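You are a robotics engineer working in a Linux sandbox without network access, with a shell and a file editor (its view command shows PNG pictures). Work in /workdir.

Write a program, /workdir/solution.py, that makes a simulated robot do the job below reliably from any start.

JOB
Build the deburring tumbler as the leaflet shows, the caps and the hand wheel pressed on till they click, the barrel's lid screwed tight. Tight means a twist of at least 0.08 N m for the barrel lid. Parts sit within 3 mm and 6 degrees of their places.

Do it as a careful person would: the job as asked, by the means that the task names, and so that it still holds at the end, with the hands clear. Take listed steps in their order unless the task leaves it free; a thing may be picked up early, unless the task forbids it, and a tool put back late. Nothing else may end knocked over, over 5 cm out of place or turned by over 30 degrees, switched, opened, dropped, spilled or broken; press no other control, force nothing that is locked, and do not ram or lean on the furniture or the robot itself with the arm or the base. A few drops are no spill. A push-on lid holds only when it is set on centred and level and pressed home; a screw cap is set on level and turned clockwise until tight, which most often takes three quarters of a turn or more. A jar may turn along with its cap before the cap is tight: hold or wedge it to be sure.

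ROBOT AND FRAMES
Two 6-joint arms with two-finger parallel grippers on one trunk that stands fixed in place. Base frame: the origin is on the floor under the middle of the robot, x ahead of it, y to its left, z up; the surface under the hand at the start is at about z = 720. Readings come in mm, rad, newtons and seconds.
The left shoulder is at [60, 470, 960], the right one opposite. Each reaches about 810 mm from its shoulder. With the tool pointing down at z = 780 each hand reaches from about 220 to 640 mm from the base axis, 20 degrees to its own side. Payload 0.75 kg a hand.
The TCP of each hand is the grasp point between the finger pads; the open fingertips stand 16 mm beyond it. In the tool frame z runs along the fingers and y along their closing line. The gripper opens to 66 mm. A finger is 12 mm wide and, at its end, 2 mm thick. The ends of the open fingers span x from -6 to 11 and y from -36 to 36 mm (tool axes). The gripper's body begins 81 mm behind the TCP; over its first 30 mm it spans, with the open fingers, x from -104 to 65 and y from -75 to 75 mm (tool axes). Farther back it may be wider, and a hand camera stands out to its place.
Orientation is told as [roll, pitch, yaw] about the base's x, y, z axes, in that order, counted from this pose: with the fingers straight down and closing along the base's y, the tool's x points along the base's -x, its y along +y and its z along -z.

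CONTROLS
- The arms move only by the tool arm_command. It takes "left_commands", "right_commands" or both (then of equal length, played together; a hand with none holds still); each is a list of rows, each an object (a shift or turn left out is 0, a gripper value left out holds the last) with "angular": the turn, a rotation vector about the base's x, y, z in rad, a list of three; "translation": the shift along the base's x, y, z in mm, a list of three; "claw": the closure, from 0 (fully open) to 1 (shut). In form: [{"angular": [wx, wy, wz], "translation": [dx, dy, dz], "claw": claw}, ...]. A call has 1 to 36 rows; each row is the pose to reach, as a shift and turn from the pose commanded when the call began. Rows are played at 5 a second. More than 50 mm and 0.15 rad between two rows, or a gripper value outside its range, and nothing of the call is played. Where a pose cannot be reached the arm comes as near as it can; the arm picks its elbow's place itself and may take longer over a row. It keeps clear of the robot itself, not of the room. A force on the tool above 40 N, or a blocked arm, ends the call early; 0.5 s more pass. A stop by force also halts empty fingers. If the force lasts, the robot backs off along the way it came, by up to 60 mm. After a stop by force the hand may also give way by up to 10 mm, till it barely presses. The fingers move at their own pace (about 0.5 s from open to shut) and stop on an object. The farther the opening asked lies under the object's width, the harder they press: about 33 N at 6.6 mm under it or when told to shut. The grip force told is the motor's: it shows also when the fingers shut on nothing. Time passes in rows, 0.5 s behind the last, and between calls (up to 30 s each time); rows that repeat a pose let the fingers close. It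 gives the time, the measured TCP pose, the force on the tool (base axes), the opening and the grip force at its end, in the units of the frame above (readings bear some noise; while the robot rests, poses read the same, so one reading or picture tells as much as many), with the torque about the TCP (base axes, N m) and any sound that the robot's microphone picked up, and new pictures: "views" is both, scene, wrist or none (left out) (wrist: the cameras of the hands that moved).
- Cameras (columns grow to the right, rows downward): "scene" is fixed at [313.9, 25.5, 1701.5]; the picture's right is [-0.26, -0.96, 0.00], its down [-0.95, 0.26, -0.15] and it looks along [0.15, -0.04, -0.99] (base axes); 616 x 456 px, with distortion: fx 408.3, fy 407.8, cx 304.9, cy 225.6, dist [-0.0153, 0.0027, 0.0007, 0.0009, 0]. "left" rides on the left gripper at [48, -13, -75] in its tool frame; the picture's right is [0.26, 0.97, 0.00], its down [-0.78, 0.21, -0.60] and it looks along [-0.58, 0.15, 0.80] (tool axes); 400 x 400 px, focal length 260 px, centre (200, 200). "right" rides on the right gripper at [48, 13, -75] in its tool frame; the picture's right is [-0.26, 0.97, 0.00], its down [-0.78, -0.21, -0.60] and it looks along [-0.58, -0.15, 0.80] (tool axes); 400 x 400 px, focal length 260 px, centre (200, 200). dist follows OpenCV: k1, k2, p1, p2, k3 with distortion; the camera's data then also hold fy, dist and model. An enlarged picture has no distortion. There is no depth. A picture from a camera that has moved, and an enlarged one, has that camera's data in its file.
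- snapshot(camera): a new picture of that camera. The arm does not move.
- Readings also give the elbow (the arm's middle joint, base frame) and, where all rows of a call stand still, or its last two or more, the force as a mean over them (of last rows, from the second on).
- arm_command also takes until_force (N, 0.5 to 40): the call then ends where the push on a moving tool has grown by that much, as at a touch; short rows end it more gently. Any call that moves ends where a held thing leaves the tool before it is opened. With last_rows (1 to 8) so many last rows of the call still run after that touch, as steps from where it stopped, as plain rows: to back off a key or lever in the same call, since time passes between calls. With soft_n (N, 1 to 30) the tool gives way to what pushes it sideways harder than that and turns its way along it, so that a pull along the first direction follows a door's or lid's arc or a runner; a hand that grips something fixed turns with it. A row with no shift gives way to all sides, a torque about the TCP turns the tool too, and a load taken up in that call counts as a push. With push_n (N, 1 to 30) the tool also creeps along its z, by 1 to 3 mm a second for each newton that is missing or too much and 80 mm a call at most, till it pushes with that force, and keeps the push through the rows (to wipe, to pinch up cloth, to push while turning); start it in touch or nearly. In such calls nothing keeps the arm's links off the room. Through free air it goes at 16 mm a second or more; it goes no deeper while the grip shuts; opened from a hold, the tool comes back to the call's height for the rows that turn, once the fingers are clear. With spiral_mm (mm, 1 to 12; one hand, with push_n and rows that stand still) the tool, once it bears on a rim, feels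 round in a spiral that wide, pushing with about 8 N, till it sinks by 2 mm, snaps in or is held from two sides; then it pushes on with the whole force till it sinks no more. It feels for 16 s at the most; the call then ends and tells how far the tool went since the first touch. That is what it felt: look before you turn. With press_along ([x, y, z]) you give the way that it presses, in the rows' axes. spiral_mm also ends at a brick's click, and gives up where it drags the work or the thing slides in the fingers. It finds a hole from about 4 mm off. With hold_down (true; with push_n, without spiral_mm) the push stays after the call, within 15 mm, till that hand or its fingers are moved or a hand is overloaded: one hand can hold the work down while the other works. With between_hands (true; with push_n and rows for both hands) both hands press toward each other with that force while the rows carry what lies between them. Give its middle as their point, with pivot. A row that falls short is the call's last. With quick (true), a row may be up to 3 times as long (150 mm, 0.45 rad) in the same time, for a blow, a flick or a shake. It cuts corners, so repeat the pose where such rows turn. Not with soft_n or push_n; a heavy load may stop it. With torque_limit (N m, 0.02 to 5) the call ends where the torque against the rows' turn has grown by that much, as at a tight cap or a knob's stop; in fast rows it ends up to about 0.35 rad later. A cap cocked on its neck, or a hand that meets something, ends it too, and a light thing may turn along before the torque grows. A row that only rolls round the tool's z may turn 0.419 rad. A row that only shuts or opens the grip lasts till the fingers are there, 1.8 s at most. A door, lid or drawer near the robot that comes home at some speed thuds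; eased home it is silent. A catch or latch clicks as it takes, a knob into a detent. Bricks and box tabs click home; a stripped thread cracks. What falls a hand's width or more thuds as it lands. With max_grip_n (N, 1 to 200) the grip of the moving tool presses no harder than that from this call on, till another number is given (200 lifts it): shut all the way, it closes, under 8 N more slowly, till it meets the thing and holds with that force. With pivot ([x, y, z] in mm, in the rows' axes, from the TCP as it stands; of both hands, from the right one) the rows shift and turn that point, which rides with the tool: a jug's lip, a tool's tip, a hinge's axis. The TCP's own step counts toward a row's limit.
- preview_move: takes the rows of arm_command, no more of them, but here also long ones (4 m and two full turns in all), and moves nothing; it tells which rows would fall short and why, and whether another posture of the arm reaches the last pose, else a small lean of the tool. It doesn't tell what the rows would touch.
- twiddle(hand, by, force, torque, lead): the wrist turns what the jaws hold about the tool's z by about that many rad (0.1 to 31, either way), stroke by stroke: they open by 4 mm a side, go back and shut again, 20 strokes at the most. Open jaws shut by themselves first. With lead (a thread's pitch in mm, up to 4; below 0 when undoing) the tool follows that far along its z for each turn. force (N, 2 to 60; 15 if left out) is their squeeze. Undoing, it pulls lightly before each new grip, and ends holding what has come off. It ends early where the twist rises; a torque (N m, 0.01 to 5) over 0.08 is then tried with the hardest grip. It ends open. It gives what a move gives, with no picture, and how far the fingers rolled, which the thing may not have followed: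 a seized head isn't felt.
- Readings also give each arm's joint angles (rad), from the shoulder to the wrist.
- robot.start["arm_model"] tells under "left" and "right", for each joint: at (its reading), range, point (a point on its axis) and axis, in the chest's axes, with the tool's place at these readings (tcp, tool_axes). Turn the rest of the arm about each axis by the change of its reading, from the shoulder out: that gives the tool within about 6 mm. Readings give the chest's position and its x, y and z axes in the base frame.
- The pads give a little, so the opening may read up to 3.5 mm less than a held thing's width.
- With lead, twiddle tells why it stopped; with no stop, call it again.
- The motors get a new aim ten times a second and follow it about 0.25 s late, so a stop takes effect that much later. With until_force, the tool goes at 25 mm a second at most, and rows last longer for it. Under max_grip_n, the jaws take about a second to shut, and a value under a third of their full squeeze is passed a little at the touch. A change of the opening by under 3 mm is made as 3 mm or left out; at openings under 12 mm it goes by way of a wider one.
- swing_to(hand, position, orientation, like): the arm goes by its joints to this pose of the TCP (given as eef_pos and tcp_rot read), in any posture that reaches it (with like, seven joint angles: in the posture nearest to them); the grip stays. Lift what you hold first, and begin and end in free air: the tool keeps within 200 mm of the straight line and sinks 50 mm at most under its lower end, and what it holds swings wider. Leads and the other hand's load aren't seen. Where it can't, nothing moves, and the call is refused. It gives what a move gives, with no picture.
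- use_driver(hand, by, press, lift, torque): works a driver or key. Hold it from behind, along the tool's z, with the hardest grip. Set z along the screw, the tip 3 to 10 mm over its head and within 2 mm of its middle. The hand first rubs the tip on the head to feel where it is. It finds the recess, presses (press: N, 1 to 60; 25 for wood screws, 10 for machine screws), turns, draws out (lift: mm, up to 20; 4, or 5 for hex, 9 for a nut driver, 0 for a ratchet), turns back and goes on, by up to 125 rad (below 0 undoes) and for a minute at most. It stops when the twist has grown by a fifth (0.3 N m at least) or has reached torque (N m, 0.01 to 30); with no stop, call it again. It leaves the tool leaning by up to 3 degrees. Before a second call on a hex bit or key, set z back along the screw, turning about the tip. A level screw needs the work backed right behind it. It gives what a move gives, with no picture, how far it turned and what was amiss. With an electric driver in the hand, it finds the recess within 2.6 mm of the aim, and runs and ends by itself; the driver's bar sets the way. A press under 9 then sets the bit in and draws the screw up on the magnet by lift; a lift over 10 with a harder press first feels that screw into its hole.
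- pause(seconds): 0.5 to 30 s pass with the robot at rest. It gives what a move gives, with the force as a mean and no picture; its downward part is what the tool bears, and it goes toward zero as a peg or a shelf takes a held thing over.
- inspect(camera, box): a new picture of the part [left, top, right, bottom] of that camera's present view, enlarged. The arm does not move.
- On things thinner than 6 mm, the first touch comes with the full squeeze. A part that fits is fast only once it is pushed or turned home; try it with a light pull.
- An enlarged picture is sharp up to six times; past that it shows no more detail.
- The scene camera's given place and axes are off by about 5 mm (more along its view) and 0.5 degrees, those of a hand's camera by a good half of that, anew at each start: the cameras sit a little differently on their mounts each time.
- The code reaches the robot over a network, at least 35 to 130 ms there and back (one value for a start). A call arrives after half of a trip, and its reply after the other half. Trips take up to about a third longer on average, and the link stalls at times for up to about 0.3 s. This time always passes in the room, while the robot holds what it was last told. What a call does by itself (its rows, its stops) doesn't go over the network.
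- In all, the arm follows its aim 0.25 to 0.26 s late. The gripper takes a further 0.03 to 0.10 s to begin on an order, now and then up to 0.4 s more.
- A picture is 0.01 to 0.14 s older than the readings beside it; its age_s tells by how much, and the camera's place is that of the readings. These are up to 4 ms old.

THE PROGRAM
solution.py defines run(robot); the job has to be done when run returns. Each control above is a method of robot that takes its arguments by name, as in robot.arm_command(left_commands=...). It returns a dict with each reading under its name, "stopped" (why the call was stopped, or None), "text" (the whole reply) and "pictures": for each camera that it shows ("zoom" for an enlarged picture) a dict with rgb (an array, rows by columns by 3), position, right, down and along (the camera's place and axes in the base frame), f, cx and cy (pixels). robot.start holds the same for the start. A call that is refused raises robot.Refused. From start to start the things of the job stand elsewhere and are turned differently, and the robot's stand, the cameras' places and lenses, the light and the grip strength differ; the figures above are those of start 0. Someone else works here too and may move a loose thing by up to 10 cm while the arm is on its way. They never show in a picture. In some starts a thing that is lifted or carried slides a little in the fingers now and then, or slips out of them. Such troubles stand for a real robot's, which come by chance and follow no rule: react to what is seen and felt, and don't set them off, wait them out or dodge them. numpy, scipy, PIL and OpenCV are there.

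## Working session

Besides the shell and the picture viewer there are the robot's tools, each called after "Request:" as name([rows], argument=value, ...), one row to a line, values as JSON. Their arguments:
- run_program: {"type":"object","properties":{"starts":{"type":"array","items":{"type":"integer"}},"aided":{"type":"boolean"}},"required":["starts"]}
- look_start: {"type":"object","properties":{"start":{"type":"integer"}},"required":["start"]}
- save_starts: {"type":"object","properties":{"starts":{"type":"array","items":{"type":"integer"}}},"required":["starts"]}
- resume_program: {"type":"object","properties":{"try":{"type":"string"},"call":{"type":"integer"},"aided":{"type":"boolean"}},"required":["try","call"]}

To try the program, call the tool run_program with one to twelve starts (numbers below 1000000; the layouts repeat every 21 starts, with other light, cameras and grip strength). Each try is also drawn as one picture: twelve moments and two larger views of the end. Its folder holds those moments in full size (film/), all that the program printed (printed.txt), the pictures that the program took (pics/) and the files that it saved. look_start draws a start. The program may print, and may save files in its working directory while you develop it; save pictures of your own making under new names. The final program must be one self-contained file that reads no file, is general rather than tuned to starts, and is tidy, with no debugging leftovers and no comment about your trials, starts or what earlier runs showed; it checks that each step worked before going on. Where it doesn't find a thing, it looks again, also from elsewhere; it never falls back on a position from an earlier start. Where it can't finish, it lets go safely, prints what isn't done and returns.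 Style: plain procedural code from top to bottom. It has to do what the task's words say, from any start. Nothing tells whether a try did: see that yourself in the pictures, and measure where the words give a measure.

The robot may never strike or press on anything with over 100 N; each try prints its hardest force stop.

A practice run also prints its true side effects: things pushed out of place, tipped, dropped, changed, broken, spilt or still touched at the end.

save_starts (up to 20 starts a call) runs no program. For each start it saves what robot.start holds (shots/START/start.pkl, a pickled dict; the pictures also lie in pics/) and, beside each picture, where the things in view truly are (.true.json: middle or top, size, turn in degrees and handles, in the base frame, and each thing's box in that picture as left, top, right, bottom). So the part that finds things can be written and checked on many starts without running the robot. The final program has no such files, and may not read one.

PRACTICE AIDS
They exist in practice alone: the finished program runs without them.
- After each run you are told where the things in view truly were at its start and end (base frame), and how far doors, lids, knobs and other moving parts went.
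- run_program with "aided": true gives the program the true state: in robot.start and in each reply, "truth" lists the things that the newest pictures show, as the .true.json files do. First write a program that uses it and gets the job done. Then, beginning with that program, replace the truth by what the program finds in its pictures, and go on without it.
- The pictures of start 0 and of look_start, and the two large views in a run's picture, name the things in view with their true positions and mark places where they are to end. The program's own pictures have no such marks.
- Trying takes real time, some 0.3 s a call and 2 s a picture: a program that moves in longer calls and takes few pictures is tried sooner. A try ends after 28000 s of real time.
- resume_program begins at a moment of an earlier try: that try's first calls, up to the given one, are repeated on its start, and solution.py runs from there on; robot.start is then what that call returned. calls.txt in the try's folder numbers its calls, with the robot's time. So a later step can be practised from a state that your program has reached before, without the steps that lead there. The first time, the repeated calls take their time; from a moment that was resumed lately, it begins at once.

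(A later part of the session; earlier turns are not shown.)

Request:
run_program(starts=[333,334,335,336,337,338,339,340,341,342,343,344], aided=false)

```text
start 333: the program ran to its end; ended at 1032 s after 751 calls; force stops 0; side effects: none; picture: runs/077_start333/film.png
truly, at the start (base frame, mm): chip pan middle [407.0, -1.0, 730.0], turned -132.0 degrees; bearing block middle [530.0, 148.0, 743.0], turned -132.0 degrees; bearing block middle [589.0, -32.0, 743.0], turned -138.0 degrees; bearing block middle [539.0, 89.0, 743.0], turned -132.0 degrees; bearing block middle [583.0, 59.0, 743.0], turned -100.0 degrees; drive roller middle [537.0, -222.0, 740.0], turned 121.0 degrees; idle roller middle [573.0, -259.0, 740.0], turned 121.0 degrees; tumbler barrel middle [646.0, 35.0, 769.0], turned 49.0 degrees; bearing cap middle [256.0, -142.0, 726.0], turned -159.0 degrees; bearing cap middle [324.0, -65.0, 726.0], turned -102.0 degrees; bearing cap middle [303.0, -174.0, 726.0], turned -138.0 degrees; bearing cap middle [318.0, -126.0, 726.0], turned -133.0 degrees; hand wheel middle [413.0, -221.0, 729.0], turned 29.0 degrees; barrel lid middle [356.0, -248.0, 727.0], turned 50.0 degrees; roller rest middle [559.0, -237.0, 731.0], turned -149.0 degrees; tumbler base middle [491.0, -110.0, 730.0], turned -135.0 degrees
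truly, at the end (base frame, mm): chip pan middle [491.0, -109.0, 740.0], turned -135.0 degrees; bearing block middle [557.0, -74.0, 753.0], turned -135.0 degrees; bearing block middle [425.0, -146.0, 753.0], turned -135.0 degrees; bearing block middle [455.0, -176.0, 753.0], turned -135.0 degrees; bearing block middle [527.0, -44.0, 753.0], turned -135.0 degrees; drive roller middle [467.0, -103.0, 767.0], turned 135.0 degrees; idle roller middle [506.0, -126.0, 767.0], turned -45.0 degrees; tumbler barrel middle [495.0, -106.0, 797.0], turned -47.0 degrees; bearing cap middle [455.0, -176.0, 773.0], turned 45.0 degrees; bearing cap middle [425.0, -146.0, 773.0], turned -135.0 degrees; bearing cap middle [557.0, -74.0, 773.0], turned -135.0 degrees; bearing cap middle [527.0, -44.0, 773.0], turned -135.0 degrees; hand wheel middle [404.0, -166.0, 767.0], turned 135.0 degrees; barrel lid middle [527.0, -74.0, 797.0], turned 135.0 degrees; roller rest middle [560.0, -238.0, 731.0], turned -149.0 degrees; leaflet middle [710.0, -328.0, 853.0], turned -135.0 degrees
The tumbler is built.

start 334: the program ran to its end; ended at 992 s after 747 calls; force stops 0; side effects: none; picture: runs/077_start334/film.png
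truly, at the start (base frame, mm): chip pan middle [387.0, -37.0, 730.0], turned -126.0 degrees; bearing block middle [570.0, 142.0, 743.0], turned -109.0 degrees; bearing block middle [621.0, 43.0, 743.0], turned -113.0 degrees; bearing block middle [526.0, 19.0, 743.0], turned -115.0 degrees; bearing block middle [464.0, 44.0, 743.0], turned -141.0 degrees; drive roller middle [537.0, -221.0, 740.0], turned 136.0 degrees; idle roller middle [581.0, -248.0, 740.0], turned 136.0 degrees; tumbler barrel middle [650.0, -119.0, 769.0], turned 59.0 degrees; bearing cap middle [264.0, -249.0, 726.0], turned -147.0 degrees; bearing cap middle [313.0, -125.0, 726.0], turned -119.0 degrees; bearing cap middle [303.0, -205.0, 726.0], turned -146.0 degrees; bearing cap middle [345.0, -174.0, 726.0], turned -145.0 degrees; hand wheel middle [396.0, -208.0, 729.0], turned 43.0 degrees; barrel lid middle [381.0, -295.0, 727.0], turned 42.0 degrees; tumbler base middle [491.0, -110.0, 730.0], turned -135.0 degrees; roller rest middle [563.0, -230.0, 731.0], turned -134.0 degrees
truly, at the end (base frame, mm): chip pan middle [492.0, -109.0, 740.0], turned -135.0 degrees; bearing block middle [527.0, -43.0, 753.0], turned -135.0 degrees; bearing block middle [426.0, -145.0, 753.0], turned -135.0 degrees; bearing block middle [456.0, -176.0, 753.0], turned -135.0 degrees; bearing block middle [557.0, -74.0, 753.0], turned -135.0 degrees; drive roller middle [469.0, -102.0, 767.0], turned 135.0 degrees; idle roller middle [507.0, -125.0, 767.0], turned -45.0 degrees; tumbler barrel middle [495.0, -106.0, 797.0], turned -45.0 degrees; bearing cap middle [527.0, -43.0, 773.0], turned -135.0 degrees; bearing cap middle [426.0, -145.0, 773.0], turned -135.0 degrees; bearing cap middle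 [456.0, -176.0, 773.0], turned -135.0 degrees; bearing cap middle [557.0, -74.0, 773.0], turned -135.0 degrees; hand wheel middle [406.0, -165.0, 767.0], turned -45.0 degrees; barrel lid middle [527.0, -74.0, 797.0], turned 135.0 degrees; roller rest middle [564.0, -231.0, 731.0], turned -134.0 degrees; tumbler base middle [491.0, -110.0, 730.0], turned -135.0 degrees
Trouble: the cap 4 is not where it was
The tumbler is built.

start 335: the program ran to its end; ended at 1019 s after 751 calls; force stops 0; side effects: none; picture: runs/077_start335/film.png
truly, at the start (base frame, mm): chip pan middle [402.0, 3.0, 730.0], turned -133.0 degrees; bearing block middle [603.0, 25.0, 743.0], turned -144.0 degrees; bearing block middle [561.0, 128.0, 743.0], turned -144.0 degrees; bearing block middle [524.0, 111.0, 743.0], turned -132.0 degrees; bearing block middle [549.0, 40.0, 743.0], turned -145.0 degrees; drive roller middle [583.0, -188.0, 740.0], turned 143.0 degrees; idle roller middle [629.0, -210.0, 740.0], turned 143.0 degrees; tumbler barrel middle [717.0, -89.0, 769.0], turned 20.0 degrees; bearing cap middle [250.0, -208.0, 726.0], turned -165.0 degrees; bearing cap middle [351.0, -85.0, 726.0], turned -137.0 degrees; bearing cap middle [280.0, -147.0, 726.0], turned -127.0 degrees; bearing cap middle [348.0, -228.0, 726.0], turned -138.0 degrees; hand wheel middle [421.0, -219.0, 729.0], turned 54.0 degrees; barrel lid middle [364.0, -288.0, 727.0], turned 80.0 degrees; tumbler base middle [491.0, -110.0, 730.0], turned -135.0 degrees; roller rest middle [609.0, -194.0, 731.0], turned -127.0 degrees
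truly, at the end (base frame, mm): chip pan middle [491.0, -108.0, 740.0], turned -135.0 degrees; bearing block middle [527.0, -44.0, 753.0], turned -135.0 degrees; bearing block middle [455.0, -176.0, 753.0], turned -135.0 degrees; bearing block middle [557.0, -74.0, 753.0], turned -135.0 degrees; bearing block middle [425.0, -146.0, 753.0], turned -135.0 degrees; drive roller middle [468.0, -103.0, 767.0], turned 135.0 degrees; idle roller middle [506.0, -125.0, 767.0], turned -45.0 degrees; tumbler barrel middle [495.0, -106.0, 797.0], turned 135.0 degrees; bearing cap middle [527.0, -44.0, 773.0], turned 45.0 degrees; bearing cap middle [455.0, -176.0, 773.0], turned -135.0 degrees; bearing cap middle [425.0, -146.0, 773.0], turned -135.0 degrees; bearing cap middle [557.0, -74.0, 773.0], turned -135.0 degrees; hand wheel middle [405.0, -166.0, 767.0], turned 135.0 degrees; barrel lid middle [527.0, -74.0, 797.0], turned 135.0 degrees; leaflet middle [675.0, -361.0, 853.0], turned -135.0 degrees; tumbler base middle [491.0, -110.0, 730.0], turned -135.0 degrees
The tumbler is built.

start 336: the program ran to its end; ended at 996 s after 725 calls; force stops 0; side effects: none; picture: runs/077_start336/film.png
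truly, at the start (base frame, mm): chip pan middle [379.0, -64.0, 730.0], turned -126.0 degrees; bearing block middle [683.0, 98.0, 743.0], turned -109.0 degrees; bearing block middle [523.0, 125.0, 743.0], turned -179.0 degrees; bearing block middle [619.0, 89.0, 743.0], turned -125.0 degrees; bearing block middle [457.0, 10.0, 743.0], turned -121.0 degrees; drive roller middle [603.0, -161.0, 740.0], turned 140.0 degrees; idle roller middle [649.0, -185.0, 740.0], turned 140.0 degrees; tumbler barrel middle [656.0, -2.0, 769.0], turned 37.0 degrees; bearing cap middle [267.0, -239.0, 726.0], turned -147.0 degrees; bearing cap middle [300.0, -119.0, 726.0], turned -108.0 degrees; bearing cap middle [317.0, -218.0, 726.0], turned -96.0 degrees; bearing cap middle [376.0, -181.0, 726.0], turned -143.0 degrees; hand wheel middle [364.0, -267.0, 729.0], turned 16.0 degrees; barrel lid middle [534.0, -290.0, 727.0], turned 32.0 degrees; tumbler base middle [491.0, -110.0, 730.0], turned -135.0 degrees; roller rest middle [629.0, -168.0, 731.0], turned -130.0 degrees
truly, at the end (base frame, mm): chip pan middle [491.0, -109.0, 740.0], turned -135.0 degrees; bearing block middle [527.0, -44.0, 753.0], turned -135.0 degrees; bearing block middle [557.0, -74.0, 753.0], turned -135.0 degrees; bearing block middle [425.0, -145.0, 753.0], turned -135.0 degrees; bearing block middle [456.0, -176.0, 753.0], turned -135.0 degrees; drive roller middle [467.0, -103.0, 767.0], turned 135.0 degrees; idle roller middle [506.0, -125.0, 767.0], turned 135.0 degrees; tumbler barrel middle [495.0, -106.0, 797.0], turned 135.0 degrees; bearing cap middle [456.0, -176.0, 773.0], turned 45.0 degrees; bearing cap middle [425.0, -145.0, 773.0], turned -135.0 degrees; bearing cap middle [527.0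, -44.0, 773.0], turned 45.0 degrees; bearing cap middle [557.0, -74.0, 773.0], turned -135.0 degrees; hand wheel middle [404.0, -166.0, 767.0], turned 135.0 degrees; barrel lid middle [526.0, -74.0, 797.0], turned 135.0 degrees; leaflet middle [710.0, -328.0, 853.0], turned -135.0 degrees; tumbler base middle [491.0, -110.0, 730.0], turned -135.0 degrees
The tumbler is built.

start 337: the program ran to its end; ended at 1297 s after 962 calls; force stops 0; side effects: none; picture: runs/077_start337/film.png
truly, at the start (base frame, mm): chip pan middle [417.0, -24.0, 730.0], turned -139.0 degrees; bearing block middle [493.0, 60.0, 743.0], turned -160.0 degrees; bearing block middle [559.0, 113.0, 743.0], turned -155.0 degrees; bearing block middle [637.0, 132.0, 743.0], turned -101.0 degrees; bearing block middle [538.0, 42.0, 743.0], turned -110.0 degrees; drive roller middle [602.0, -129.0, 740.0], turned 135.0 degrees; idle roller middle [645.0, -157.0, 740.0], turned 135.0 degrees; tumbler barrel middle [628.0, 3.0, 769.0], turned 65.0 degrees; bearing cap middle [288.0, -267.0, 726.0], turned -162.0 degrees; bearing cap middle [324.0, -89.0, 726.0], turned -145.0 degrees; bearing cap middle [239.0, -138.0, 726.0], turned -129.0 degrees; bearing cap middle [331.0, -206.0, 726.0], turned -167.0 degrees; hand wheel middle [390.0, -230.0, 729.0], turned 65.0 degrees; barrel lid middle [475.0, -296.0, 727.0], turned 62.0 degrees; tumbler base middle [491.0, -110.0, 730.0], turned -135.0 degrees; roller rest middle [627.0, -139.0, 731.0], turned -135.0 degrees
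truly, at the end (base frame, mm): chip pan middle [491.0, -109.0, 740.0], turned -135.0 degrees; bearing block middle [557.0, -74.0, 753.0], turned -135.0 degrees; bearing block middle [527.0, -44.0, 753.0], turned -135.0 degrees; bearing block middle [425.0, -146.0, 753.0], turned -135.0 degrees; bearing block middle [455.0, -176.0, 753.0], turned -135.0 degrees; drive roller middle [468.0, -102.0, 767.0], turned 135.0 degrees; idle roller middle [506.0, -125.0, 767.0], turned 135.0 degrees; tumbler barrel middle [495.0, -106.0, 797.0], turned 135.0 degrees; bearing cap middle [557.0, -74.0, 773.0], turned 45.0 degrees; bearing cap middle [455.0, -176.0, 773.0], turned -135.0 degrees; bearing cap middle [425.0, -146.0, 773.0], turned 45.0 degrees; bearing cap middle [527.0, -44.0, 773.0], turned -135.0 degrees; hand wheel middle [405.0, -165.0, 767.0], turned 135.0 degrees; barrel lid middle [526.0, -75.0, 797.0], turned 135.0 degrees; leaflet middle [669.0, -332.0, 853.0], turned -137.0 degrees; tumbler base middle [491.0, -110.0, 730.0], turned -135.0 degrees
Trouble: the right arm did not get there: stopped in row 7 (right hand): the held thing left the tool; the commanded pose is now the measured one
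The pan was not put back: it has slipped out of the fingers
Trouble: the pan does not go into its place
The tumbler is built.

start 338: the program ran to its end; ended at 1098 s after 807 calls; force stops 0; side effects: none; picture: runs/077_start338/film.png
truly, at the start (base frame, mm): chip pan middle [447.0, 34.0, 730.0], turned -132.0 degrees; bearing block middle [553.0, 174.0, 743.0], turned -95.0 degrees; bearing block middle [511.0, 107.0, 743.0], turned -152.0 degrees; bearing block middle [602.0, 87.0, 743.0], turned -123.0 degrees; bearing block middle [557.0, 53.0, 743.0], turned -154.0 degrees; drive roller middle [624.0, -113.0, 740.0], turned 134.0 degrees; idle roller middle [667.0, -142.0, 740.0], turned 134.0 degrees; tumbler barrel middle [611.0, -20.0, 769.0], turned 23.0 degrees; bearing cap middle [249.0, -185.0, 726.0], turned -130.0 degrees; bearing cap middle [268.0, -125.0, 726.0], turned -130.0 degrees; bearing cap middle [352.0, -59.0, 726.0], turned -165.0 degrees; bearing cap middle [305.0, -105.0, 726.0], turned -134.0 degrees; hand wheel middle [350.0, -253.0, 729.0], turned 40.0 degrees; barrel lid middle [439.0, -277.0, 727.0], turned 7.0 degrees; tumbler base middle [491.0, -110.0, 730.0], turned -135.0 degrees; leaflet middle [710.0, -328.0, 853.0], turned -135.0 degrees
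truly, at the end (base frame, mm): chip pan middle [490.0, -110.0, 740.0], turned -135.0 degrees; bearing block middle [558.0, -74.0, 753.0], turned -135.0 degrees; bearing block middle [527.0, -44.0, 753.0], turned -135.0 degrees; bearing block middle [425.0, -145.0, 753.0], turned -135.0 degrees; bearing block middle [456.0, -175.0, 753.0], turned -135.0 degrees; drive roller middle [469.0, -101.0, 767.0], turned 135.0 degrees; idle roller middle [507.0, -124.0, 767.0], turned -45.0 degrees; tumbler barrel middle [496.0, -105.0, 797.0], turned 135.0 degrees; bearing cap middle [558.0, -74.0, 773.0], turned -135.0 degrees; bearing cap middle [425.0, -145.0, 773.0], turned 45.0 degrees; bearing cap middle [527.0, -44.0, 773.0], turned -135.0 degrees; bearing cap middle [456.0, -175.0, 773.0], turned -135.0 degrees; hand wheel middle [406.0, -165.0, 767.0], turned 135.0 degrees; barrel lid middle [527.0, -73.0, 797.0], turned 135.0 degrees; leaflet middle [710.0, -328.0, 853.0], turned -135.0 degrees; tumbler base middle [491.0, -110.0, 730.0], turned -135.0 degrees
The tumbler is built.

start 339: the program ran to its end; ended at 1012 s after 737 calls; force stops 0; side effects: none; picture: runs/077_start339/film.png
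truly, at the start (base frame, mm): chip pan middle [430.0, -8.0, 730.0], turned -131.0 degrees; bearing block middle [564.0, 188.0, 743.0], turned -124.0 degrees; bearing block middle [559.0, 124.0, 743.0], turned -124.0 degrees; bearing block middle [494.0, 49.0, 743.0], turned -128.0 degrees; bearing block middle [515.0, 82.0, 743.0], turned -104.0 degrees; drive roller middle [583.0, -188.0, 740.0], turned 138.0 degrees; idle roller middle [627.0, -213.0, 740.0], turned 138.0 degrees; tumbler barrel middle [668.0, -62.0, 769.0], turned 80.0 degrees; bearing cap middle [241.0, -203.0, 726.0], turned -177.0 degrees; bearing cap middle [333.0, -40.0, 726.0], turned -140.0 degrees; bearing cap middle [291.0, -82.0, 726.0], turned -125.0 degrees; bearing cap middle [335.0, -110.0, 726.0], turned -161.0 degrees; hand wheel middle [386.0, -250.0, 729.0], turned 21.0 degrees; barrel lid middle [346.0, -299.0, 727.0], turned 53.0 degrees; tumbler base middle [491.0, -110.0, 730.0], turned -135.0 degrees; roller rest middle [608.0, -196.0, 731.0], turned -132.0 degrees
truly, at the end (base frame, mm): chip pan middle [490.0, -110.0, 740.0], turned -135.0 degrees; bearing block middle [557.0, -74.0, 753.0], turned -135.0 degrees; bearing block middle [455.0, -176.0, 753.0], turned -135.0 degrees; bearing block middle [425.0, -146.0, 753.0], turned -135.0 degrees; bearing block middle [527.0, -44.0, 753.0], turned -135.0 degrees; drive roller middle [468.0, -102.0, 767.0], turned 135.0 degrees; idle roller middle [506.0, -124.0, 767.0], turned -45.0 degrees; tumbler barrel middle [496.0, -105.0, 797.0], turned -45.0 degrees; bearing cap middle [527.0, -44.0, 773.0], turned 45.0 degrees; bearing cap middle [425.0, -146.0, 773.0], turned -135.0 degrees; bearing cap middle [455.0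, -176.0, 773.0], turned -135.0 degrees; bearing cap middle [557.0, -74.0, 773.0], turned -135.0 degrees; hand wheel middle [405.0, -165.0, 767.0], turned 135.0 degrees; barrel lid middle [527.0, -73.0, 797.0], turned 135.0 degrees; leaflet middle [710.0, -328.0, 853.0], turned -135.0 degrees; tumbler base middle [491.0, -110.0, 730.0], turned -135.0 degrees
The tumbler is built.

start 340: the program ran to its end; ended at 1074 s after 821 calls; force stops 0; side effects: none; picture: runs/077_start340/film.png
truly, at the start (base frame, mm): chip pan middle [360.0, -35.0, 730.0], turned -137.0 degrees; bearing block middle [620.0, 134.0, 743.0], turned -154.0 degrees; bearing block middle [493.0, 90.0, 743.0], turned -117.0 degrees; bearing block middle [579.0, 100.0, 743.0], turned -120.0 degrees; bearing block middle [550.0, 56.0, 743.0], turned -107.0 degrees; drive roller middle [629.0, -131.0, 740.0], turned 139.0 degrees; idle roller middle [674.0, -155.0, 740.0], turned 139.0 degrees; tumbler barrel middle [634.0, 6.0, 769.0], turned 59.0 degrees; bearing cap middle [288.0, -260.0, 726.0], turned -151.0 degrees; bearing cap middle [291.0, -114.0, 726.0], turned -119.0 degrees; bearing cap middle [298.0, -197.0, 726.0], turned -99.0 degrees; bearing cap middle [385.0, -202.0, 726.0], turned -131.0 degrees; hand wheel middle [543.0, -256.0, 729.0], turned 56.0 degrees; barrel lid middle [419.0, -288.0, 727.0], turned 34.0 degrees; tumbler base middle [491.0, -110.0, 730.0], turned -135.0 degrees; leaflet middle [703.0, -325.0, 853.0], turned -136.0 degrees
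truly, at the end (base frame, mm): chip pan middle [492.0, -109.0, 740.0], turned -135.0 degrees; bearing block middle [456.0, -175.0, 753.0], turned -135.0 degrees; bearing block middle [558.0, -74.0, 753.0], turned -135.0 degrees; bearing block middle [527.0, -44.0, 753.0], turned -135.0 degrees; bearing block middle [425.0, -146.0, 753.0], turned -135.0 degrees; drive roller middle [469.0, -102.0, 767.0], turned 135.0 degrees; idle roller middle [507.0, -125.0, 767.0], turned 135.0 degrees; tumbler barrel middle [496.0, -106.0, 797.0], turned -46.0 degrees; bearing cap middle [527.0, -44.0, 773.0], turned 45.0 degrees; bearing cap middle [456.0, -175.0, 773.0], turned -135.0 degrees; bearing cap middle [425.0, -146.0, 773.0], turned 45.0 degrees; bearing cap middle [558.0, -74.0, 773.0], turned -135.0 degrees; hand wheel middle [406.0, -165.0, 767.0], turned -45.0 degrees; barrel lid middle [528.0, -74.0, 797.0], turned 135.0 degrees; leaflet middle [703.0, -325.0, 853.0], turned -136.0 degrees; tumbler base middle [491.0, -110.0, 730.0], turned -135.0 degrees
Trouble: the cap 3 is not between the fingers
The tumbler is built.

start 341: the program ran to its end; ended at 1009 s after 764 calls; force stops 0; side effects: none; picture: runs/077_start341/film.png
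truly, at the start (base frame, mm): chip pan middle [426.0, 12.0, 730.0], turned -134.0 degrees; bearing block middle [562.0, 150.0, 743.0], turned -115.0 degrees; bearing block middle [519.0, 102.0, 743.0], turned -143.0 degrees; bearing block middle [601.0, 116.0, 743.0], turned -137.0 degrees; bearing block middle [541.0, 60.0, 743.0], turned -129.0 degrees; drive roller middle [587.0, -166.0, 740.0], turned 137.0 degrees; idle roller middle [631.0, -192.0, 740.0], turned 137.0 degrees; tumbler barrel middle [658.0, 15.0, 769.0], turned 77.0 degrees; bearing cap middle [244.0, -158.0, 726.0], turned -144.0 degrees; bearing cap middle [282.0, -89.0, 726.0], turned -124.0 degrees; bearing cap middle [326.0, -209.0, 726.0], turned -115.0 degrees; bearing cap middle [346.0, -128.0, 726.0], turned -148.0 degrees; hand wheel middle [499.0, -274.0, 729.0], turned 75.0 degrees; barrel lid middle [349.0, -287.0, 727.0], turned 76.0 degrees; tumbler base middle [491.0, -110.0, 730.0], turned -135.0 degrees; roller rest middle [612.0, -174.0, 731.0], turned -133.0 degrees
truly, at the end (base frame, mm): chip pan middle [491.0, -109.0, 740.0], turned -135.0 degrees; bearing block middle [558.0, -74.0, 753.0], turned -135.0 degrees; bearing block middle [527.0, -43.0, 753.0], turned -135.0 degrees; bearing block middle [426.0, -145.0, 753.0], turned -135.0 degrees; bearing block middle [456.0, -175.0, 753.0], turned -135.0 degrees; drive roller middle [469.0, -101.0, 767.0], turned 135.0 degrees; idle roller middle [507.0, -125.0, 767.0], turned -45.0 degrees; tumbler barrel middle [496.0, -105.0, 797.0], turned -45.0 degrees; bearing cap middle [456.0, -175.0, 773.0], turned 45.0 degrees; bearing cap middle [426.0, -145.0, 773.0], turned -135.0 degrees; bearing cap middle [558.0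, -74.0, 773.0], turned 45.0 degrees; bearing cap middle [527.0, -43.0, 773.0], turned -135.0 degrees; hand wheel middle [406.0, -164.0, 767.0], turned 135.0 degrees; barrel lid middle [528.0, -74.0, 797.0], turned 135.0 degrees; leaflet middle [684.0, -344.0, 853.0], turned -134.0 degrees; tumbler base middle [491.0, -110.0, 730.0], turned -135.0 degrees
The tumbler is built.

start 342: the program ran to its end; ended at 1002 s after 788 calls; force stops 0; side effects: none; picture: runs/077_start342/film.png
truly, at the start (base frame, mm): chip pan middle [417.0, -20.0, 730.0], turned -123.0 degrees; bearing block middle [522.0, 30.0, 743.0], turned -127.0 degrees; bearing block middle [533.0, 121.0, 743.0], turned -133.0 degrees; bearing block middle [623.0, 96.0, 743.0], turned -122.0 degrees; bearing block middle [583.0, -9.0, 743.0], turned -129.0 degrees; drive roller middle [566.0, -196.0, 740.0], turned 140.0 degrees; idle roller middle [611.0, -221.0, 740.0], turned 140.0 degrees; tumbler barrel middle [649.0, -44.0, 769.0], turned 34.0 degrees; bearing cap middle [252.0, -231.0, 726.0], turned -123.0 degrees; bearing cap middle [349.0, -80.0, 726.0], turned -97.0 degrees; bearing cap middle [313.0, -193.0, 726.0], turned -141.0 degrees; bearing cap middle [346.0, -149.0, 726.0], turned -168.0 degrees; hand wheel middle [396.0, -236.0, 729.0], turned 59.0 degrees; barrel lid middle [344.0, -277.0, 727.0], turned 71.0 degrees; tumbler base middle [491.0, -110.0, 730.0], turned -135.0 degrees; roller rest middle [592.0, -204.0, 731.0], turned -130.0 degrees
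truly, at the end (base frame, mm): chip pan middle [491.0, -108.0, 740.0], turned -135.0 degrees; bearing block middle [527.0, -44.0, 753.0], turned -135.0 degrees; bearing block middle [557.0, -74.0, 753.0], turned -135.0 degrees; bearing block middle [455.0, -176.0, 753.0], turned -135.0 degrees; bearing block middle [425.0, -146.0, 753.0], turned -135.0 degrees; drive roller middle [469.0, -102.0, 767.0], turned 135.0 degrees; idle roller middle [506.0, -124.0, 767.0], turned -45.0 degrees; tumbler barrel middle [496.0, -105.0, 798.0], turned 135.0 degrees; bearing cap middle [455.0, -176.0, 773.0], turned -135.0 degrees; bearing cap middle [425.0, -146.0, 773.0], turned -135.0 degrees; bearing cap middle [557.0, -74.0, 773.0], turned -135.0 degrees; bearing cap middle [527.0, -44.0, 773.0], turned -135.0 degrees; hand wheel middle [405.0, -165.0, 767.0], turned 135.0 degrees; barrel lid middle [528.0, -74.0, 798.0], turned 135.0 degrees; roller rest middle [593.0, -204.0, 731.0], turned -130.0 degrees; leaflet middle [710.0, -328.0, 853.0], turned -135.0 degrees
Trouble: the block 3 has slid in the fingers
The tumbler is built.

start 343: the program ran to its end; ended at 1000 s after 752 calls; force stops 0; side effects: none; picture: runs/077_start343/film.png
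truly, at the start (base frame, mm): chip pan middle [427.0, 27.0, 730.0], turned -140.0 degrees; bearing block middle [595.0, 145.0, 743.0], turned -112.0 degrees; bearing block middle [539.0, 115.0, 743.0], turned -132.0 degrees; bearing block middle [637.0, 100.0, 743.0], turned -150.0 degrees; bearing block middle [584.0, 45.0, 743.0], turned -135.0 degrees; drive roller middle [563.0, -203.0, 740.0], turned 149.0 degrees; idle roller middle [611.0, -219.0, 740.0], turned 149.0 degrees; tumbler barrel middle [662.0, -75.0, 769.0], turned 22.0 degrees; bearing cap middle [266.0, -222.0, 726.0], turned -143.0 degrees; bearing cap middle [363.0, -75.0, 726.0], turned -118.0 degrees; bearing cap middle [290.0, -179.0, 726.0], turned -160.0 degrees; bearing cap middle [331.0, -208.0, 726.0], turned -142.0 degrees; hand wheel middle [375.0, -259.0, 729.0], turned 55.0 degrees; barrel lid middle [400.0, -333.0, 727.0], turned 34.0 degrees; tumbler base middle [491.0, -110.0, 730.0], turned -135.0 degrees; roller rest middle [589.0, -206.0, 731.0], turned -121.0 degrees
truly, at the end (base frame, mm): chip pan middle [490.0, -110.0, 740.0], turned -135.0 degrees; bearing block middle [456.0, -175.0, 753.0], turned -135.0 degrees; bearing block middle [558.0, -74.0, 753.0], turned -135.0 degrees; bearing block middle [527.0, -44.0, 753.0], turned -135.0 degrees; bearing block middle [425.0, -145.0, 753.0], turned -135.0 degrees; drive roller middle [468.0, -102.0, 767.0], turned 135.0 degrees; idle roller middle [507.0, -124.0, 767.0], turned 135.0 degrees; tumbler barrel middle [495.0, -106.0, 797.0], turned 135.0 degrees; bearing cap middle [527.0, -44.0, 773.0], turned 45.0 degrees; bearing cap middle [425.0, -145.0, 773.0], turned -135.0 degrees; bearing cap middle [456.0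, -175.0, 773.0], turned -135.0 degrees; bearing cap middle [558.0, -74.0, 773.0], turned -135.0 degrees; hand wheel middle [405.0, -165.0, 767.0], turned 135.0 degrees; barrel lid middle [527.0, -74.0, 797.0], turned 135.0 degrees; roller rest middle [591.0, -206.0, 731.0], turned -121.0 degrees; leaflet middle [710.0, -328.0, 853.0], turned -135.0 degrees
The tumbler is built.

start 344: the program ran to its end; ended at 1040 s after 761 calls; force stops 0; side effects: none; picture: runs/077_start344/film.png
truly, at the start (base frame, mm): chip pan middle [436.0, 8.0, 730.0], turned -133.0 degrees; bearing block middle [599.0, 143.0, 743.0], turned -146.0 degrees; bearing block middle [481.0, 91.0, 743.0], turned -134.0 degrees; bearing block middle [543.0, 134.0, 743.0], turned -161.0 degrees; bearing block middle [584.0, 78.0, 743.0], turned -155.0 degrees; drive roller middle [607.0, -130.0, 740.0], turned 137.0 degrees; idle roller middle [652.0, -156.0, 740.0], turned 137.0 degrees; tumbler barrel middle [614.0, -3.0, 769.0], turned 31.0 degrees; bearing cap middle [242.0, -186.0, 726.0], turned -140.0 degrees; bearing cap middle [343.0, -42.0, 726.0], turned -150.0 degrees; bearing cap middle [390.0, -309.0, 726.0], turned -119.0 degrees; bearing cap middle [330.0, -153.0, 726.0], turned -155.0 degrees; hand wheel middle [377.0, -240.0, 729.0], turned 27.0 degrees; barrel lid middle [514.0, -294.0, 727.0], turned 31.0 degrees; tumbler base middle [491.0, -110.0, 730.0], turned -135.0 degrees; buckle prong middle [672.0, 205.0, 726.0], turned -122.0 degrees
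truly, at the end (base frame, mm): chip pan middle [491.0, -109.0, 740.0], turned -135.0 degrees; bearing block middle [456.0, -176.0, 753.0], turned -135.0 degrees; bearing block middle [557.0, -74.0, 753.0], turned -135.0 degrees; bearing block middle [527.0, -44.0, 753.0], turned -135.0 degrees; bearing block middle [425.0, -146.0, 753.0], turned -135.0 degrees; drive roller middle [468.0, -102.0, 767.0], turned 135.0 degrees; idle roller middle [507.0, -124.0, 767.0], turned -45.0 degrees; tumbler barrel middle [495.0, -106.0, 797.0], turned 135.0 degrees; bearing cap middle [456.0, -176.0, 773.0], turned 45.0 degrees; bearing cap middle [425.0, -146.0, 773.0], turned -135.0 degrees; bearing cap middle [557.0, -74.0, 773.0], turned 45.0 degrees; bearing cap middle [527.0, -44.0, 773.0], turned -135.0 degrees; hand wheel middle [405.0, -165.0, 767.0], turned 135.0 degrees; barrel lid middle [526.0, -75.0, 797.0], turned 135.0 degrees; leaflet middle [699.0, -324.0, 853.0], turned -136.0 degrees; tumbler base middle [491.0, -110.0, 730.0], turned -135.0 degrees
Trouble: the barrel is no longer where it was
The tumbler is built.
```

```bash
cd /workdir && ls runs/077_start337 runs/077_start337/film && cat runs/077_start337/printed.txt && grep -n -i -E "thud|left the tool|crack" runs/077_start3*/calls.txt | cut -c1-260 | head -20; head -5 runs/077_start337/calls.txt | cut -c1-300
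```

```text
runs/077_start337:
calls.txt
film
film.png
pics
printed.txt
solution.py

runs/077_start337/film:
00_0s.png
01_39s.png
02_70s.png
03_132s.png
04_207s.png
05_322s.png
06_446s.png
07_618s.png
08_765s.png
09_941s.png
10_1101s.png
11_1297s.png
Trouble: the right arm did not get there: stopped in row 7 (right hand): the held thing left the tool; the commanded pose is now the measured one
The pan was not put back: it has slipped out of the fingers
Trouble: the pan does not go into its place
The tumbler is built.
1 1.0 s arm_command
2 1.8 s swing_to
3 5.6 s arm_command
4 6.5 s arm_command
5 7.3 s swing_to
```

View /workdir/runs/077_start337/film.png

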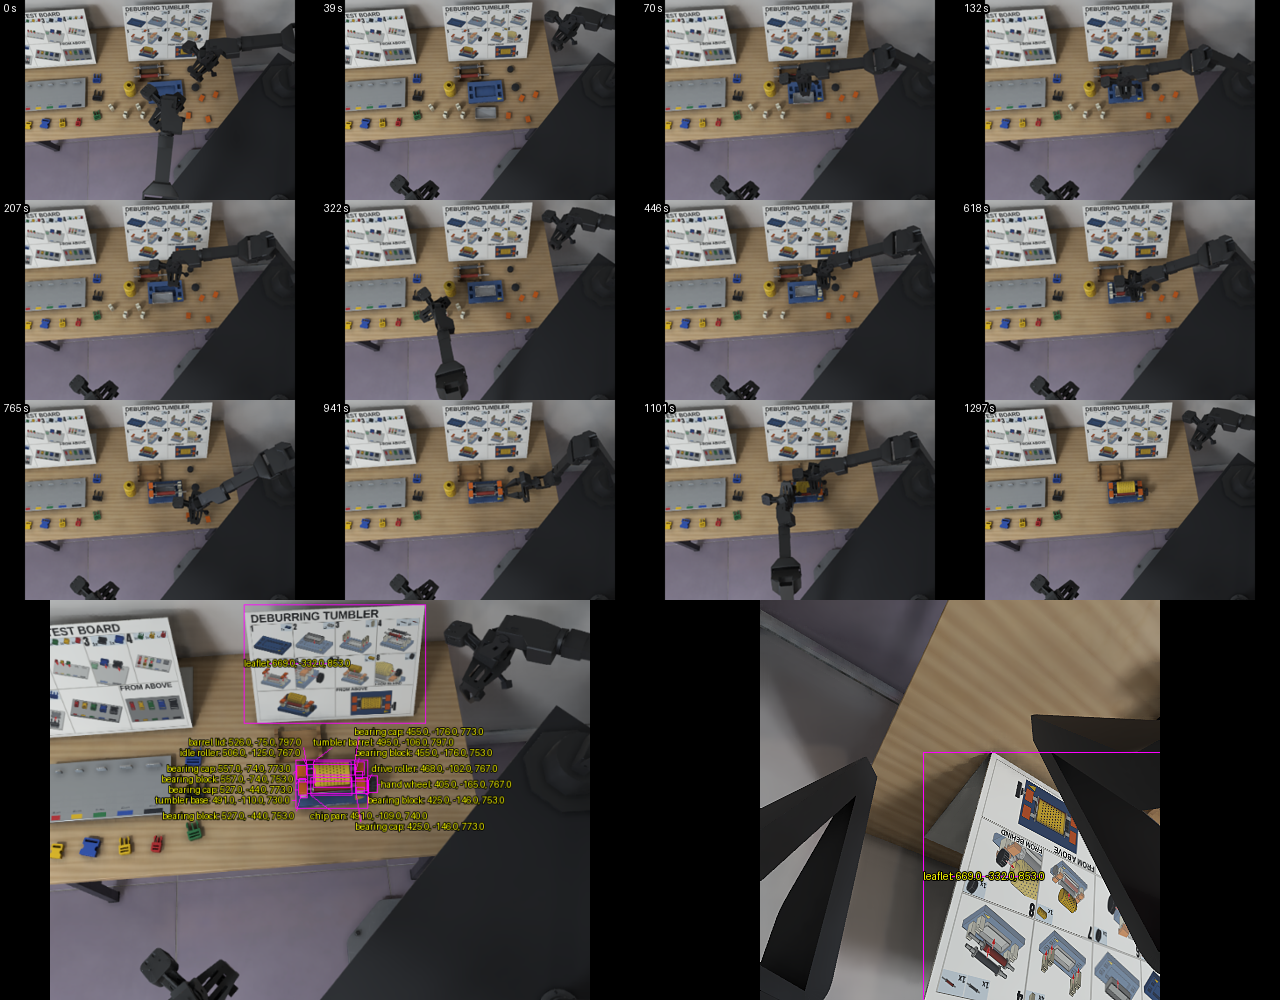

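```bash
cd /workdir && python3 - <<'E'
from PIL import Image, ImageDraw
import glob
ims=[]
for d in sorted(glob.glob('runs/077_start*')):
    f=sorted(glob.glob(d+'/film/*.png'))[-1]
    im=Image.open(f).convert('RGB'); 
    w,h=im.size
    c=im.crop((int(w*.36),int(h*.28),int(w*.70),int(h*.64))).resize((400,314),Image.LANCZOS)
    ImageDraw.Draw(c).text((4,4),d[-3:],fill=(255,0,0)); ims.append(c)
print(w,h)
M=Image.new('RGB',(1600,942))
for i,c in enumerate(ims): M.paste(c,((i%4)*400,(i//4)*314))
M.save('/tmp/ends077.png')
E
cat src/l_job.py | sed -n 1,420p | cut -c1-170
```

```text
640 400

# ---------------------------------------------------------------- the job

def job_step(part, goal, fit, opening, way=Z, hand="right", coming=None):
    """A step of the leaflet: the part's place on the base, how it is fitted, and the pose in which it comes."""
    return SimpleNamespace(part=part, goal=goal, fit=fit, opening=opening, way=way, hand=hand, coming=coming)


LID = pose(BARREL[:3, 3] - LID_HOME * X, turn(X * 45 * DEG) @ BARREL[:3, :3])
STEPS = [
    job_step("pan", pose([0, 0, 10]), sink_pan, 66),
    *[job_step("block", pose([x, y, 10]), sink_block, 30) for x, y in SOCKETS[::-1]],
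    job_step("drive", shifted(LYING, [0, -21, 47.4]), lay_roller, 26),
    job_step("idle", shifted(LYING, [0, 21, 47.4]), lay_roller, 26),
    *[job_step("cap", pose([x, y, 47]), click_cap, 36) for x, y in SOCKETS],
    job_step("wheel", pose([91, -21, 47.3], turn(X * np.pi) @ LYING[:3, :3]), push_wheel, 54, X),
    job_step("barrel", BARREL, lay_barrel, 66, coming=swivelled(BARREL, [0, 0, 66], SLANT)),
    job_step("lid", LID, screw_lid, 48, -X, "left", shifted(LID, [-10, 0, 4]))]


def steps_left():
    return [todo for todo in STEPS if not any(todo is done for done in S.fitted.values())]


def misfit(name, goal):
    """How far a part is from its place, as a share of what is allowed."""
    now = inverse(place("base")) @ place(name)
    angle = angle_between(now[:3, 2], goal[:3, 2])
    if name == "idle":
        angle = min(angle, np.pi - angle)
    elif kind(name) not in ROUND + ROLLERS:
        angle = max(angle, abs(wrap(heading(now[:3, 0]) - heading(goal[:3, 0]), np.pi)))
    centre = S.things[name].shape.middle
    return max(norm(apply(now, centre) - apply(goal, centre)) / 3, angle / (6 * DEG))


def in_place(view, name):
    """Whether a picture shows a fitted part at its place; None if it cannot tell.

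    A part that is fast on another may lean with that, and is still fitted.
    """
    allowed = 4 if kind(name) in ("cap", "wheel") or "lid" in S.fitted else 1.45
    share = observe(view, name, 0.4, [stirred(name, spread(size, 1.5 * size)) for size in (1, 3)])
    say("in place", name, share, round(misfit(name, S.fitted[name].goal), 2), inbase(name))
    if share is None or 0.25 < share < 0.4 and name != "barrel":
        return None
    return share >= 0.4 and misfit(name, S.fitted[name].goal) < allowed


def fix_in_place(name):
    """A part that is seated is where its seat holds it."""
    if kind(name) not in ("barrel", "lid"):
        settle(name, "base", S.fitted[name].goal, spread([0.4, 0.4, 0.5], 0.5))


def fit_held(todo, name, goal):
    """Fits a held part.  After a miss it is lifted and looked at anew."""
    for misses in range(3):
        S.misses = misses
        if todo.fit(name, goal):
            return
        say("FIT FAILED", name)
        if todo.hand not in S.carried:
            raise Trouble(f"the {name} is not fast")
        relax(todo.hand)
        if clicked():
            return
        move(todo.hand, shifted(place(todo.hand), place("base")[:3, :3] @ todo.way * 15))
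        shake(name, spread([0.7, 0.1, 0.7], [0.2, 5, 0.2]))
    raise Trouble(f"the {name} does not go into its place")


def do_step(todo):
    names = [name for name in loose_parts() if kind(name) == todo.part]
    if not names:
        raise Trouble(f"no {todo.part} is to be seen")
    if todo.part == "lid" and lid_on_neck():
        if not screw_lid_on("lid", todo.goal):
            raise Trouble("the lid is not tight")
        S.fitted["lid"] = todo
        return
    fallen = [name for name in names if S.mishaps[name] > 1]
    plan = fetch(todo.hand, fallen or names, place("base") @ (todo.goal if todo.coming is None else todo.coming))
    name, plan.step, S.sounds = plan.name, todo, ""
    fit_held(todo, name, inverse(place("base")) @ plan.goal if todo.coming is None else todo.goal)
    S.fitted[name] = todo
    if carrier(name):
        let_go(name, "base", todo.opening)
        view = hand_view(todo.hand)
        observe(view, "base")
        if not in_place(view, name) and not clicked():
            raise Trouble(f"the {name} is not seen at its place")
        fix_in_place(name)
    say("done", name, true(name))


def free_hand(hand):
    """Puts back what a hand carries, lets go of anything else, and parks the hand."""
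    arm, plan = S.arms[hand], S.carried.get(hand)
    relax(hand)
    if plan and plan.step and clicked():
        S.fitted[plan.name] = plan.step
    elif plan and not (plan.name == "lid" and lid_on_neck(6)):
        try:
            put_back(plan)
        except (Trouble, S.robot.Refused) as trouble:
            print(f"The {plan.name} was not put back:", trouble)
            say("TROUBLE in put_back", trouble)
            S.mishaps[plan.name] = 2
    S.carried.pop(hand, None)
    if arm.width < 60:
        set_claw(hand, arm.width + 10)
    for name in load_of(hand):
        adopt(name, "base")
    if min(hand_gaps(place(hand), arm.width, obstacles(hand))) < 10:
        move(hand, backed(place(hand), 35))
    park(hand)


def check_base():
    if "base" in S.things:
        stir("base", spread([0.7, 0.7, 0], [0, 0, 0.4]))
    if not ("base" in S.things and seen(base_view(), "base", 0.35)):
        seek_base()
    if not S.calibrated:
        find_surroundings()


def held_down(todo):
    """Whether a part that was fitted later keeps this one in its place."""
    above = {"pan": ROLLERS, "block": ROLLERS, "drive": ("cap",), "idle": ("cap",)}.get(todo.part, ())
    return any(other.part in above and other.goal[1, 3] * todo.goal[1, 3] >= 0 for other in S.fitted.values())


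def still_fitted(name, view):
    """Whether a fitted part is at its place; if the scene camera denies that, the right hand's camera decides."""
    fix_in_place(name)
    if held_down(S.fitted[name]) or in_place(view, name) is not False:
        return True
    for azimuth in (0.5, -0.5):
        fix_in_place(name)
        if view_from("right", middle(name), azimuth, 0, 190):
            closer = hand_view("right")
            observe(closer, "base")
            if in_place(closer, name):
                return True
    return False


def still_there(name):
    """Whether the scene camera shows a loose part where it was thought to be."""
    if name not in S.things or not S.things[name].shape or S.mishaps[name] > 1:
        return False
    view = scene_view(apply(place(name), np.vstack(S.things[name].shape.bodies)))
    if S.things[name].parent != "table":
        return seen(view, name, 0.4, [stirred(name, spread(size, 1.5 * size)) for size in (0.5, 3)])
    return seen(view, name, 0.5, pushes(name, (1.5, 2))) \
        and agreement(view, kind(name), place(name), in_the_way(view, name)) > 0.3


def survey():
    """Finds the base and the loose parts afresh, and checks what has been fitted."""
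    check_base()
    if lid_on_neck():
        adopt("lid", "barrel")
    view = base_view()
    for name in list(S.fitted)[::-1]:
        if still_fitted(name, view):
            fix_in_place(name)
        else:
            del S.fitted[name]
    park("right")
    last = {name: forget(name) for name in PARTS if name not in S.fitted and not still_there(name)}
    lost = [name for name in last if S.mishaps[name] < 2]
    lost = lost and find_parts(lost, scene_view(apply(place("base"), WORK_AREA)))
    for hand in HANDS:
        if hand not in S.calibrated:
            calibrate(hand)
            park(hand)
            find_surroundings()
    for name in search_table(lost):
        track_down(name, last[name])
    search_table([name for name in last if S.mishaps[name] > 1 and not track_down(name, last[name])])
    if "drive" in loose_parts():
        orient_drive()
    for name in loose_parts():
        for todo in steps_left()[:1]:
            if kind(name) == todo.part and todo.part not in ("cap", "wheel", "lid") and misfit(name, todo.goal) < 0.8:
                adopt(name, "base")
                S.fitted[name] = todo
    say("survey", [(name, inbase(name)) for name in loose_parts()])


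def lean_of_blocks():
    """How far the caps stand beside their places, at the most."""
    view, caps = base_view(), [name for name in S.fitted if kind(name) == "cap"]
    observe(view, "base")
    for name in caps:
        fix_in_place(name)
        in_place(view, name)
    say("lean", [offset(name, S.fitted[name].goal).round(1) for name in caps])
    return max(norm(offset(name, S.fitted[name].goal)[:2]) for name in caps)


def sits_true():
    """Whether the barrel lies between the flanges on upright blocks.  If not, it is lifted and set down again."""
    upright = lean_of_blocks() < 2
    good = np.all(abs(face_barrel() - 0.7 * Z) < [2.5, 2.2, 2]) and upright
    if not good:
        grip_barrel()
        let_go("barrel", "base", 66)
    park("right")
    return good


def run(robot):
    set_up(robot)
    setbacks, finished = [], False
    while not finished and len(setbacks) < 30 and setbacks.count(len(steps_left())) < 6:
        try:
            for hand in HANDS:
                free_hand(hand)
            survey()
            finished = not steps_left() and sits_true()
            for todo in steps_left():
                do_step(todo)
        except (Trouble, robot.Refused) as trouble:
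            print("Trouble:", trouble)
            say("TROUBLE", trouble)
        setbacks.append(len(steps_left()))
    for hand in () if finished else HANDS:
        try:
            free_hand(hand)
        except (Trouble, robot.Refused) as trouble:
            print("Trouble:", trouble)
    undone = ", ".join(todo.part for todo in steps_left()) or "setting the barrel true on the rollers"
    print("The tumbler is built." if finished else f"Not done: {undone}")
```

View /tmp/ends077.png

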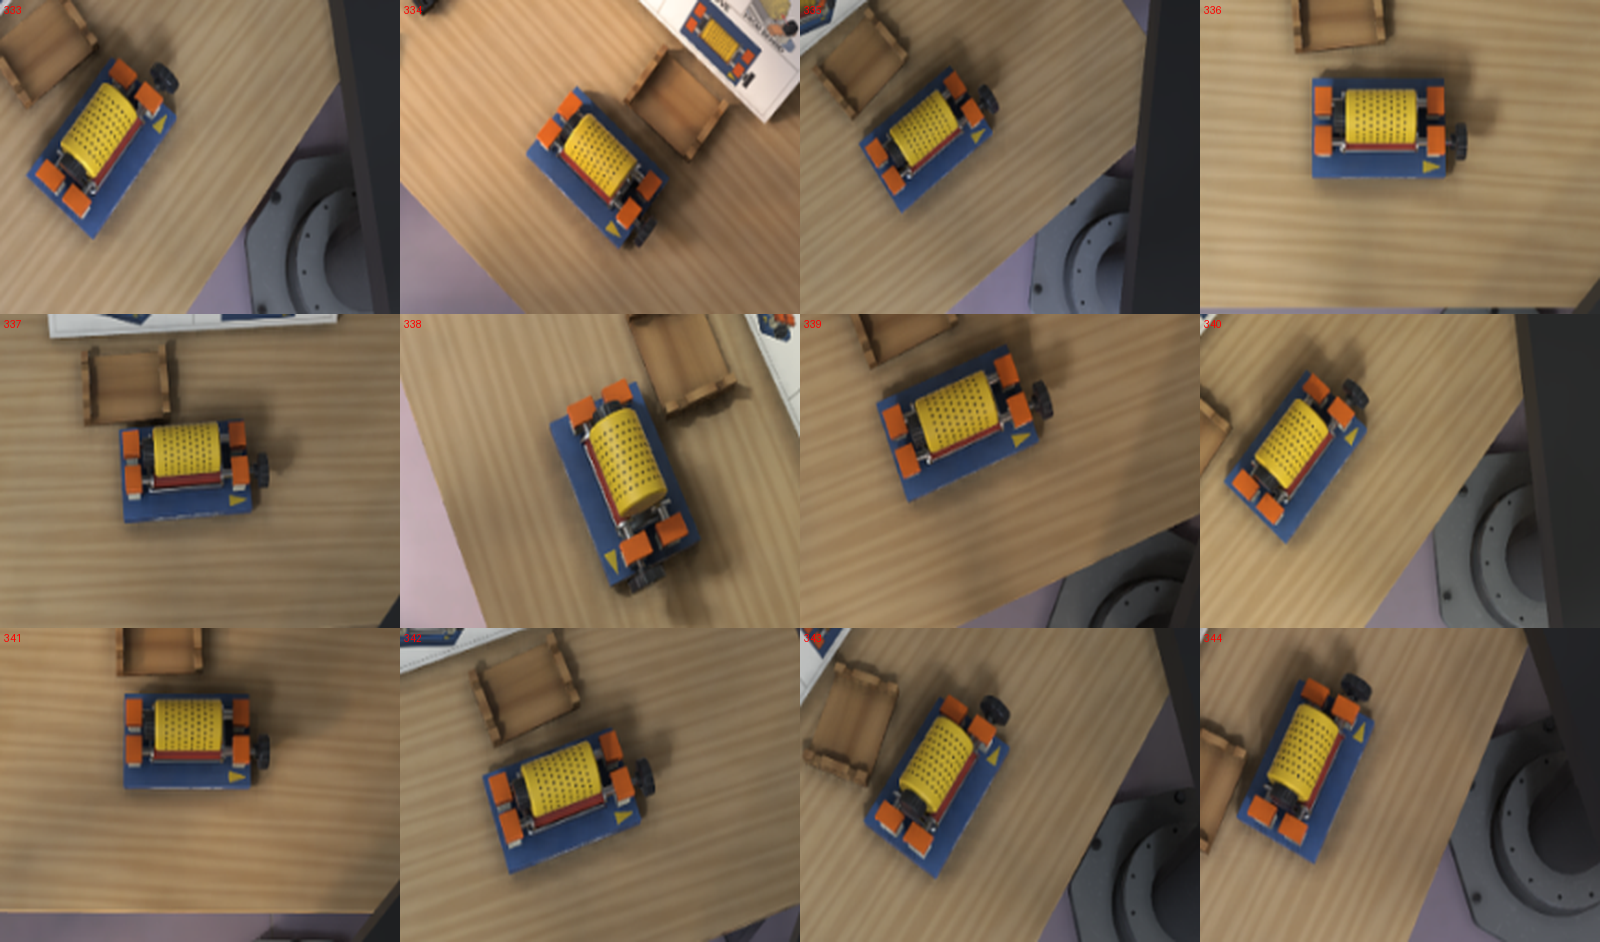

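```bash
cd /workdir && grep -n "^def " src/j_fitting.py | cut -c1-120 && sed -n '/^def tighten/,/^def screw_lid(/p' src/j_fitting.py | cut -c1-150 | head -150; grep -n -i -E "torque" solution.py | cut -c1-160
```

```text
6:def posed(name, goal, shift, lean=(0, 0)):
12:def offset(name, goal):
16:def hover(name, goal, shift, lean, way=Z):
31:def guide(name, goal, shift, lean=(0, 0), force=(0, 0, 0)):
38:def poise(name, goal, shift, lean=(0, 0), above=0.0):
45:def sink_pan(name, goal):
59:def sink_block(name, goal):
72:def lay_roller(name, goal):
81:def click_cap(name, goal):
98:def look(hand, *names):
103:def brace_roller():
128:def push_together(forces, points, rests):
141:def push_wheel(name, goal):
173:def swivelled(goal, point, angle):
178:def lay_barrel(name, goal):
205:def roll_pose(roll):
210:def roll_hand(start, end):
214:def face_barrel():
226:def hold_barrel():
232:def grip_barrel():
245:def lid_on_neck(within=10):
251:def lid_skew():
261:def set_lid(name, goal):
282:def lid_height():
293:def twist():
298:def tighten():
324:def finish_lid():
341:def screw_lid(name, goal):
353:def screw_lid_on(name, goal):
def tighten():
    """Turns the barrel till the lid is drawn home and the twist rises.  Tells whether it came to that."""
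    settle("barrel", "lid", pose([0, 0, -90], turn(Z * 45 * DEG)), spread([0.3, 0.3, 2.5], [0.5, 0.5, 0]))
    rolls, heights, twists = np.linspace(22, -22, 4), [], []
    relax("left")
    for stroke in range(36):
        set_claw("right", 64)
        heights.append(lid_height())
        home = heights[-1] < LID_HOME + 2.5 or heights[0] - heights[-1] > 3.5
        say("height", heights[-1], offset("barrel", BARREL))
        if stroke > 7 and heights[-8] - heights[-1] < 0.5:
            return False
        hold_barrel()
        roll_hand(rolls[-1] if stroke else 0, rolls[0])
        shut("right", 56, 14)
        twists.append([])
        for start, end in zip(rolls, rolls[1:]):
            roll_hand(start, end)
            twists[-1].append(twist())
            say("twist", twists[-1][-1])
            free = np.median([earlier[len(twists[-1]) - 1] for earlier in twists[:-1]] + [0.18])
            if home and twists[-1][-1] > free + 0.17:
                return True
    return False


def finish_lid():
    """Tightens the lid, and lets go with both hands."""
    S.carried.pop("left", None)
    tight = tighten()
    set_claw("right", 66)
    height = lid_height()
    say("final height", height, tight)
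    hold_barrel()
    move("right", backed(place("right"), 45))
    set_claw("left", 48)
    settle("barrel", "base", BARREL, spread([0.7, 0.7, 2], [1, 1, 0]))
    settle("lid", "barrel", pose([0, 0, height], turn(-Z * 45 * DEG)), spread([0.2, 0.2, 0.3], [0.3, 0.3, 0]))
    move("left", backed(place("left"), 45))
    park("left")
    return tight


def screw_lid(name, goal):
1827:    """The torque between the hands, about the barrel's axis."""
1828:    return place("base")[:3, 0] @ np.subtract(S.readings["right_wrist_torque"], S.readings["left_wrist_torque"]) / 2
```

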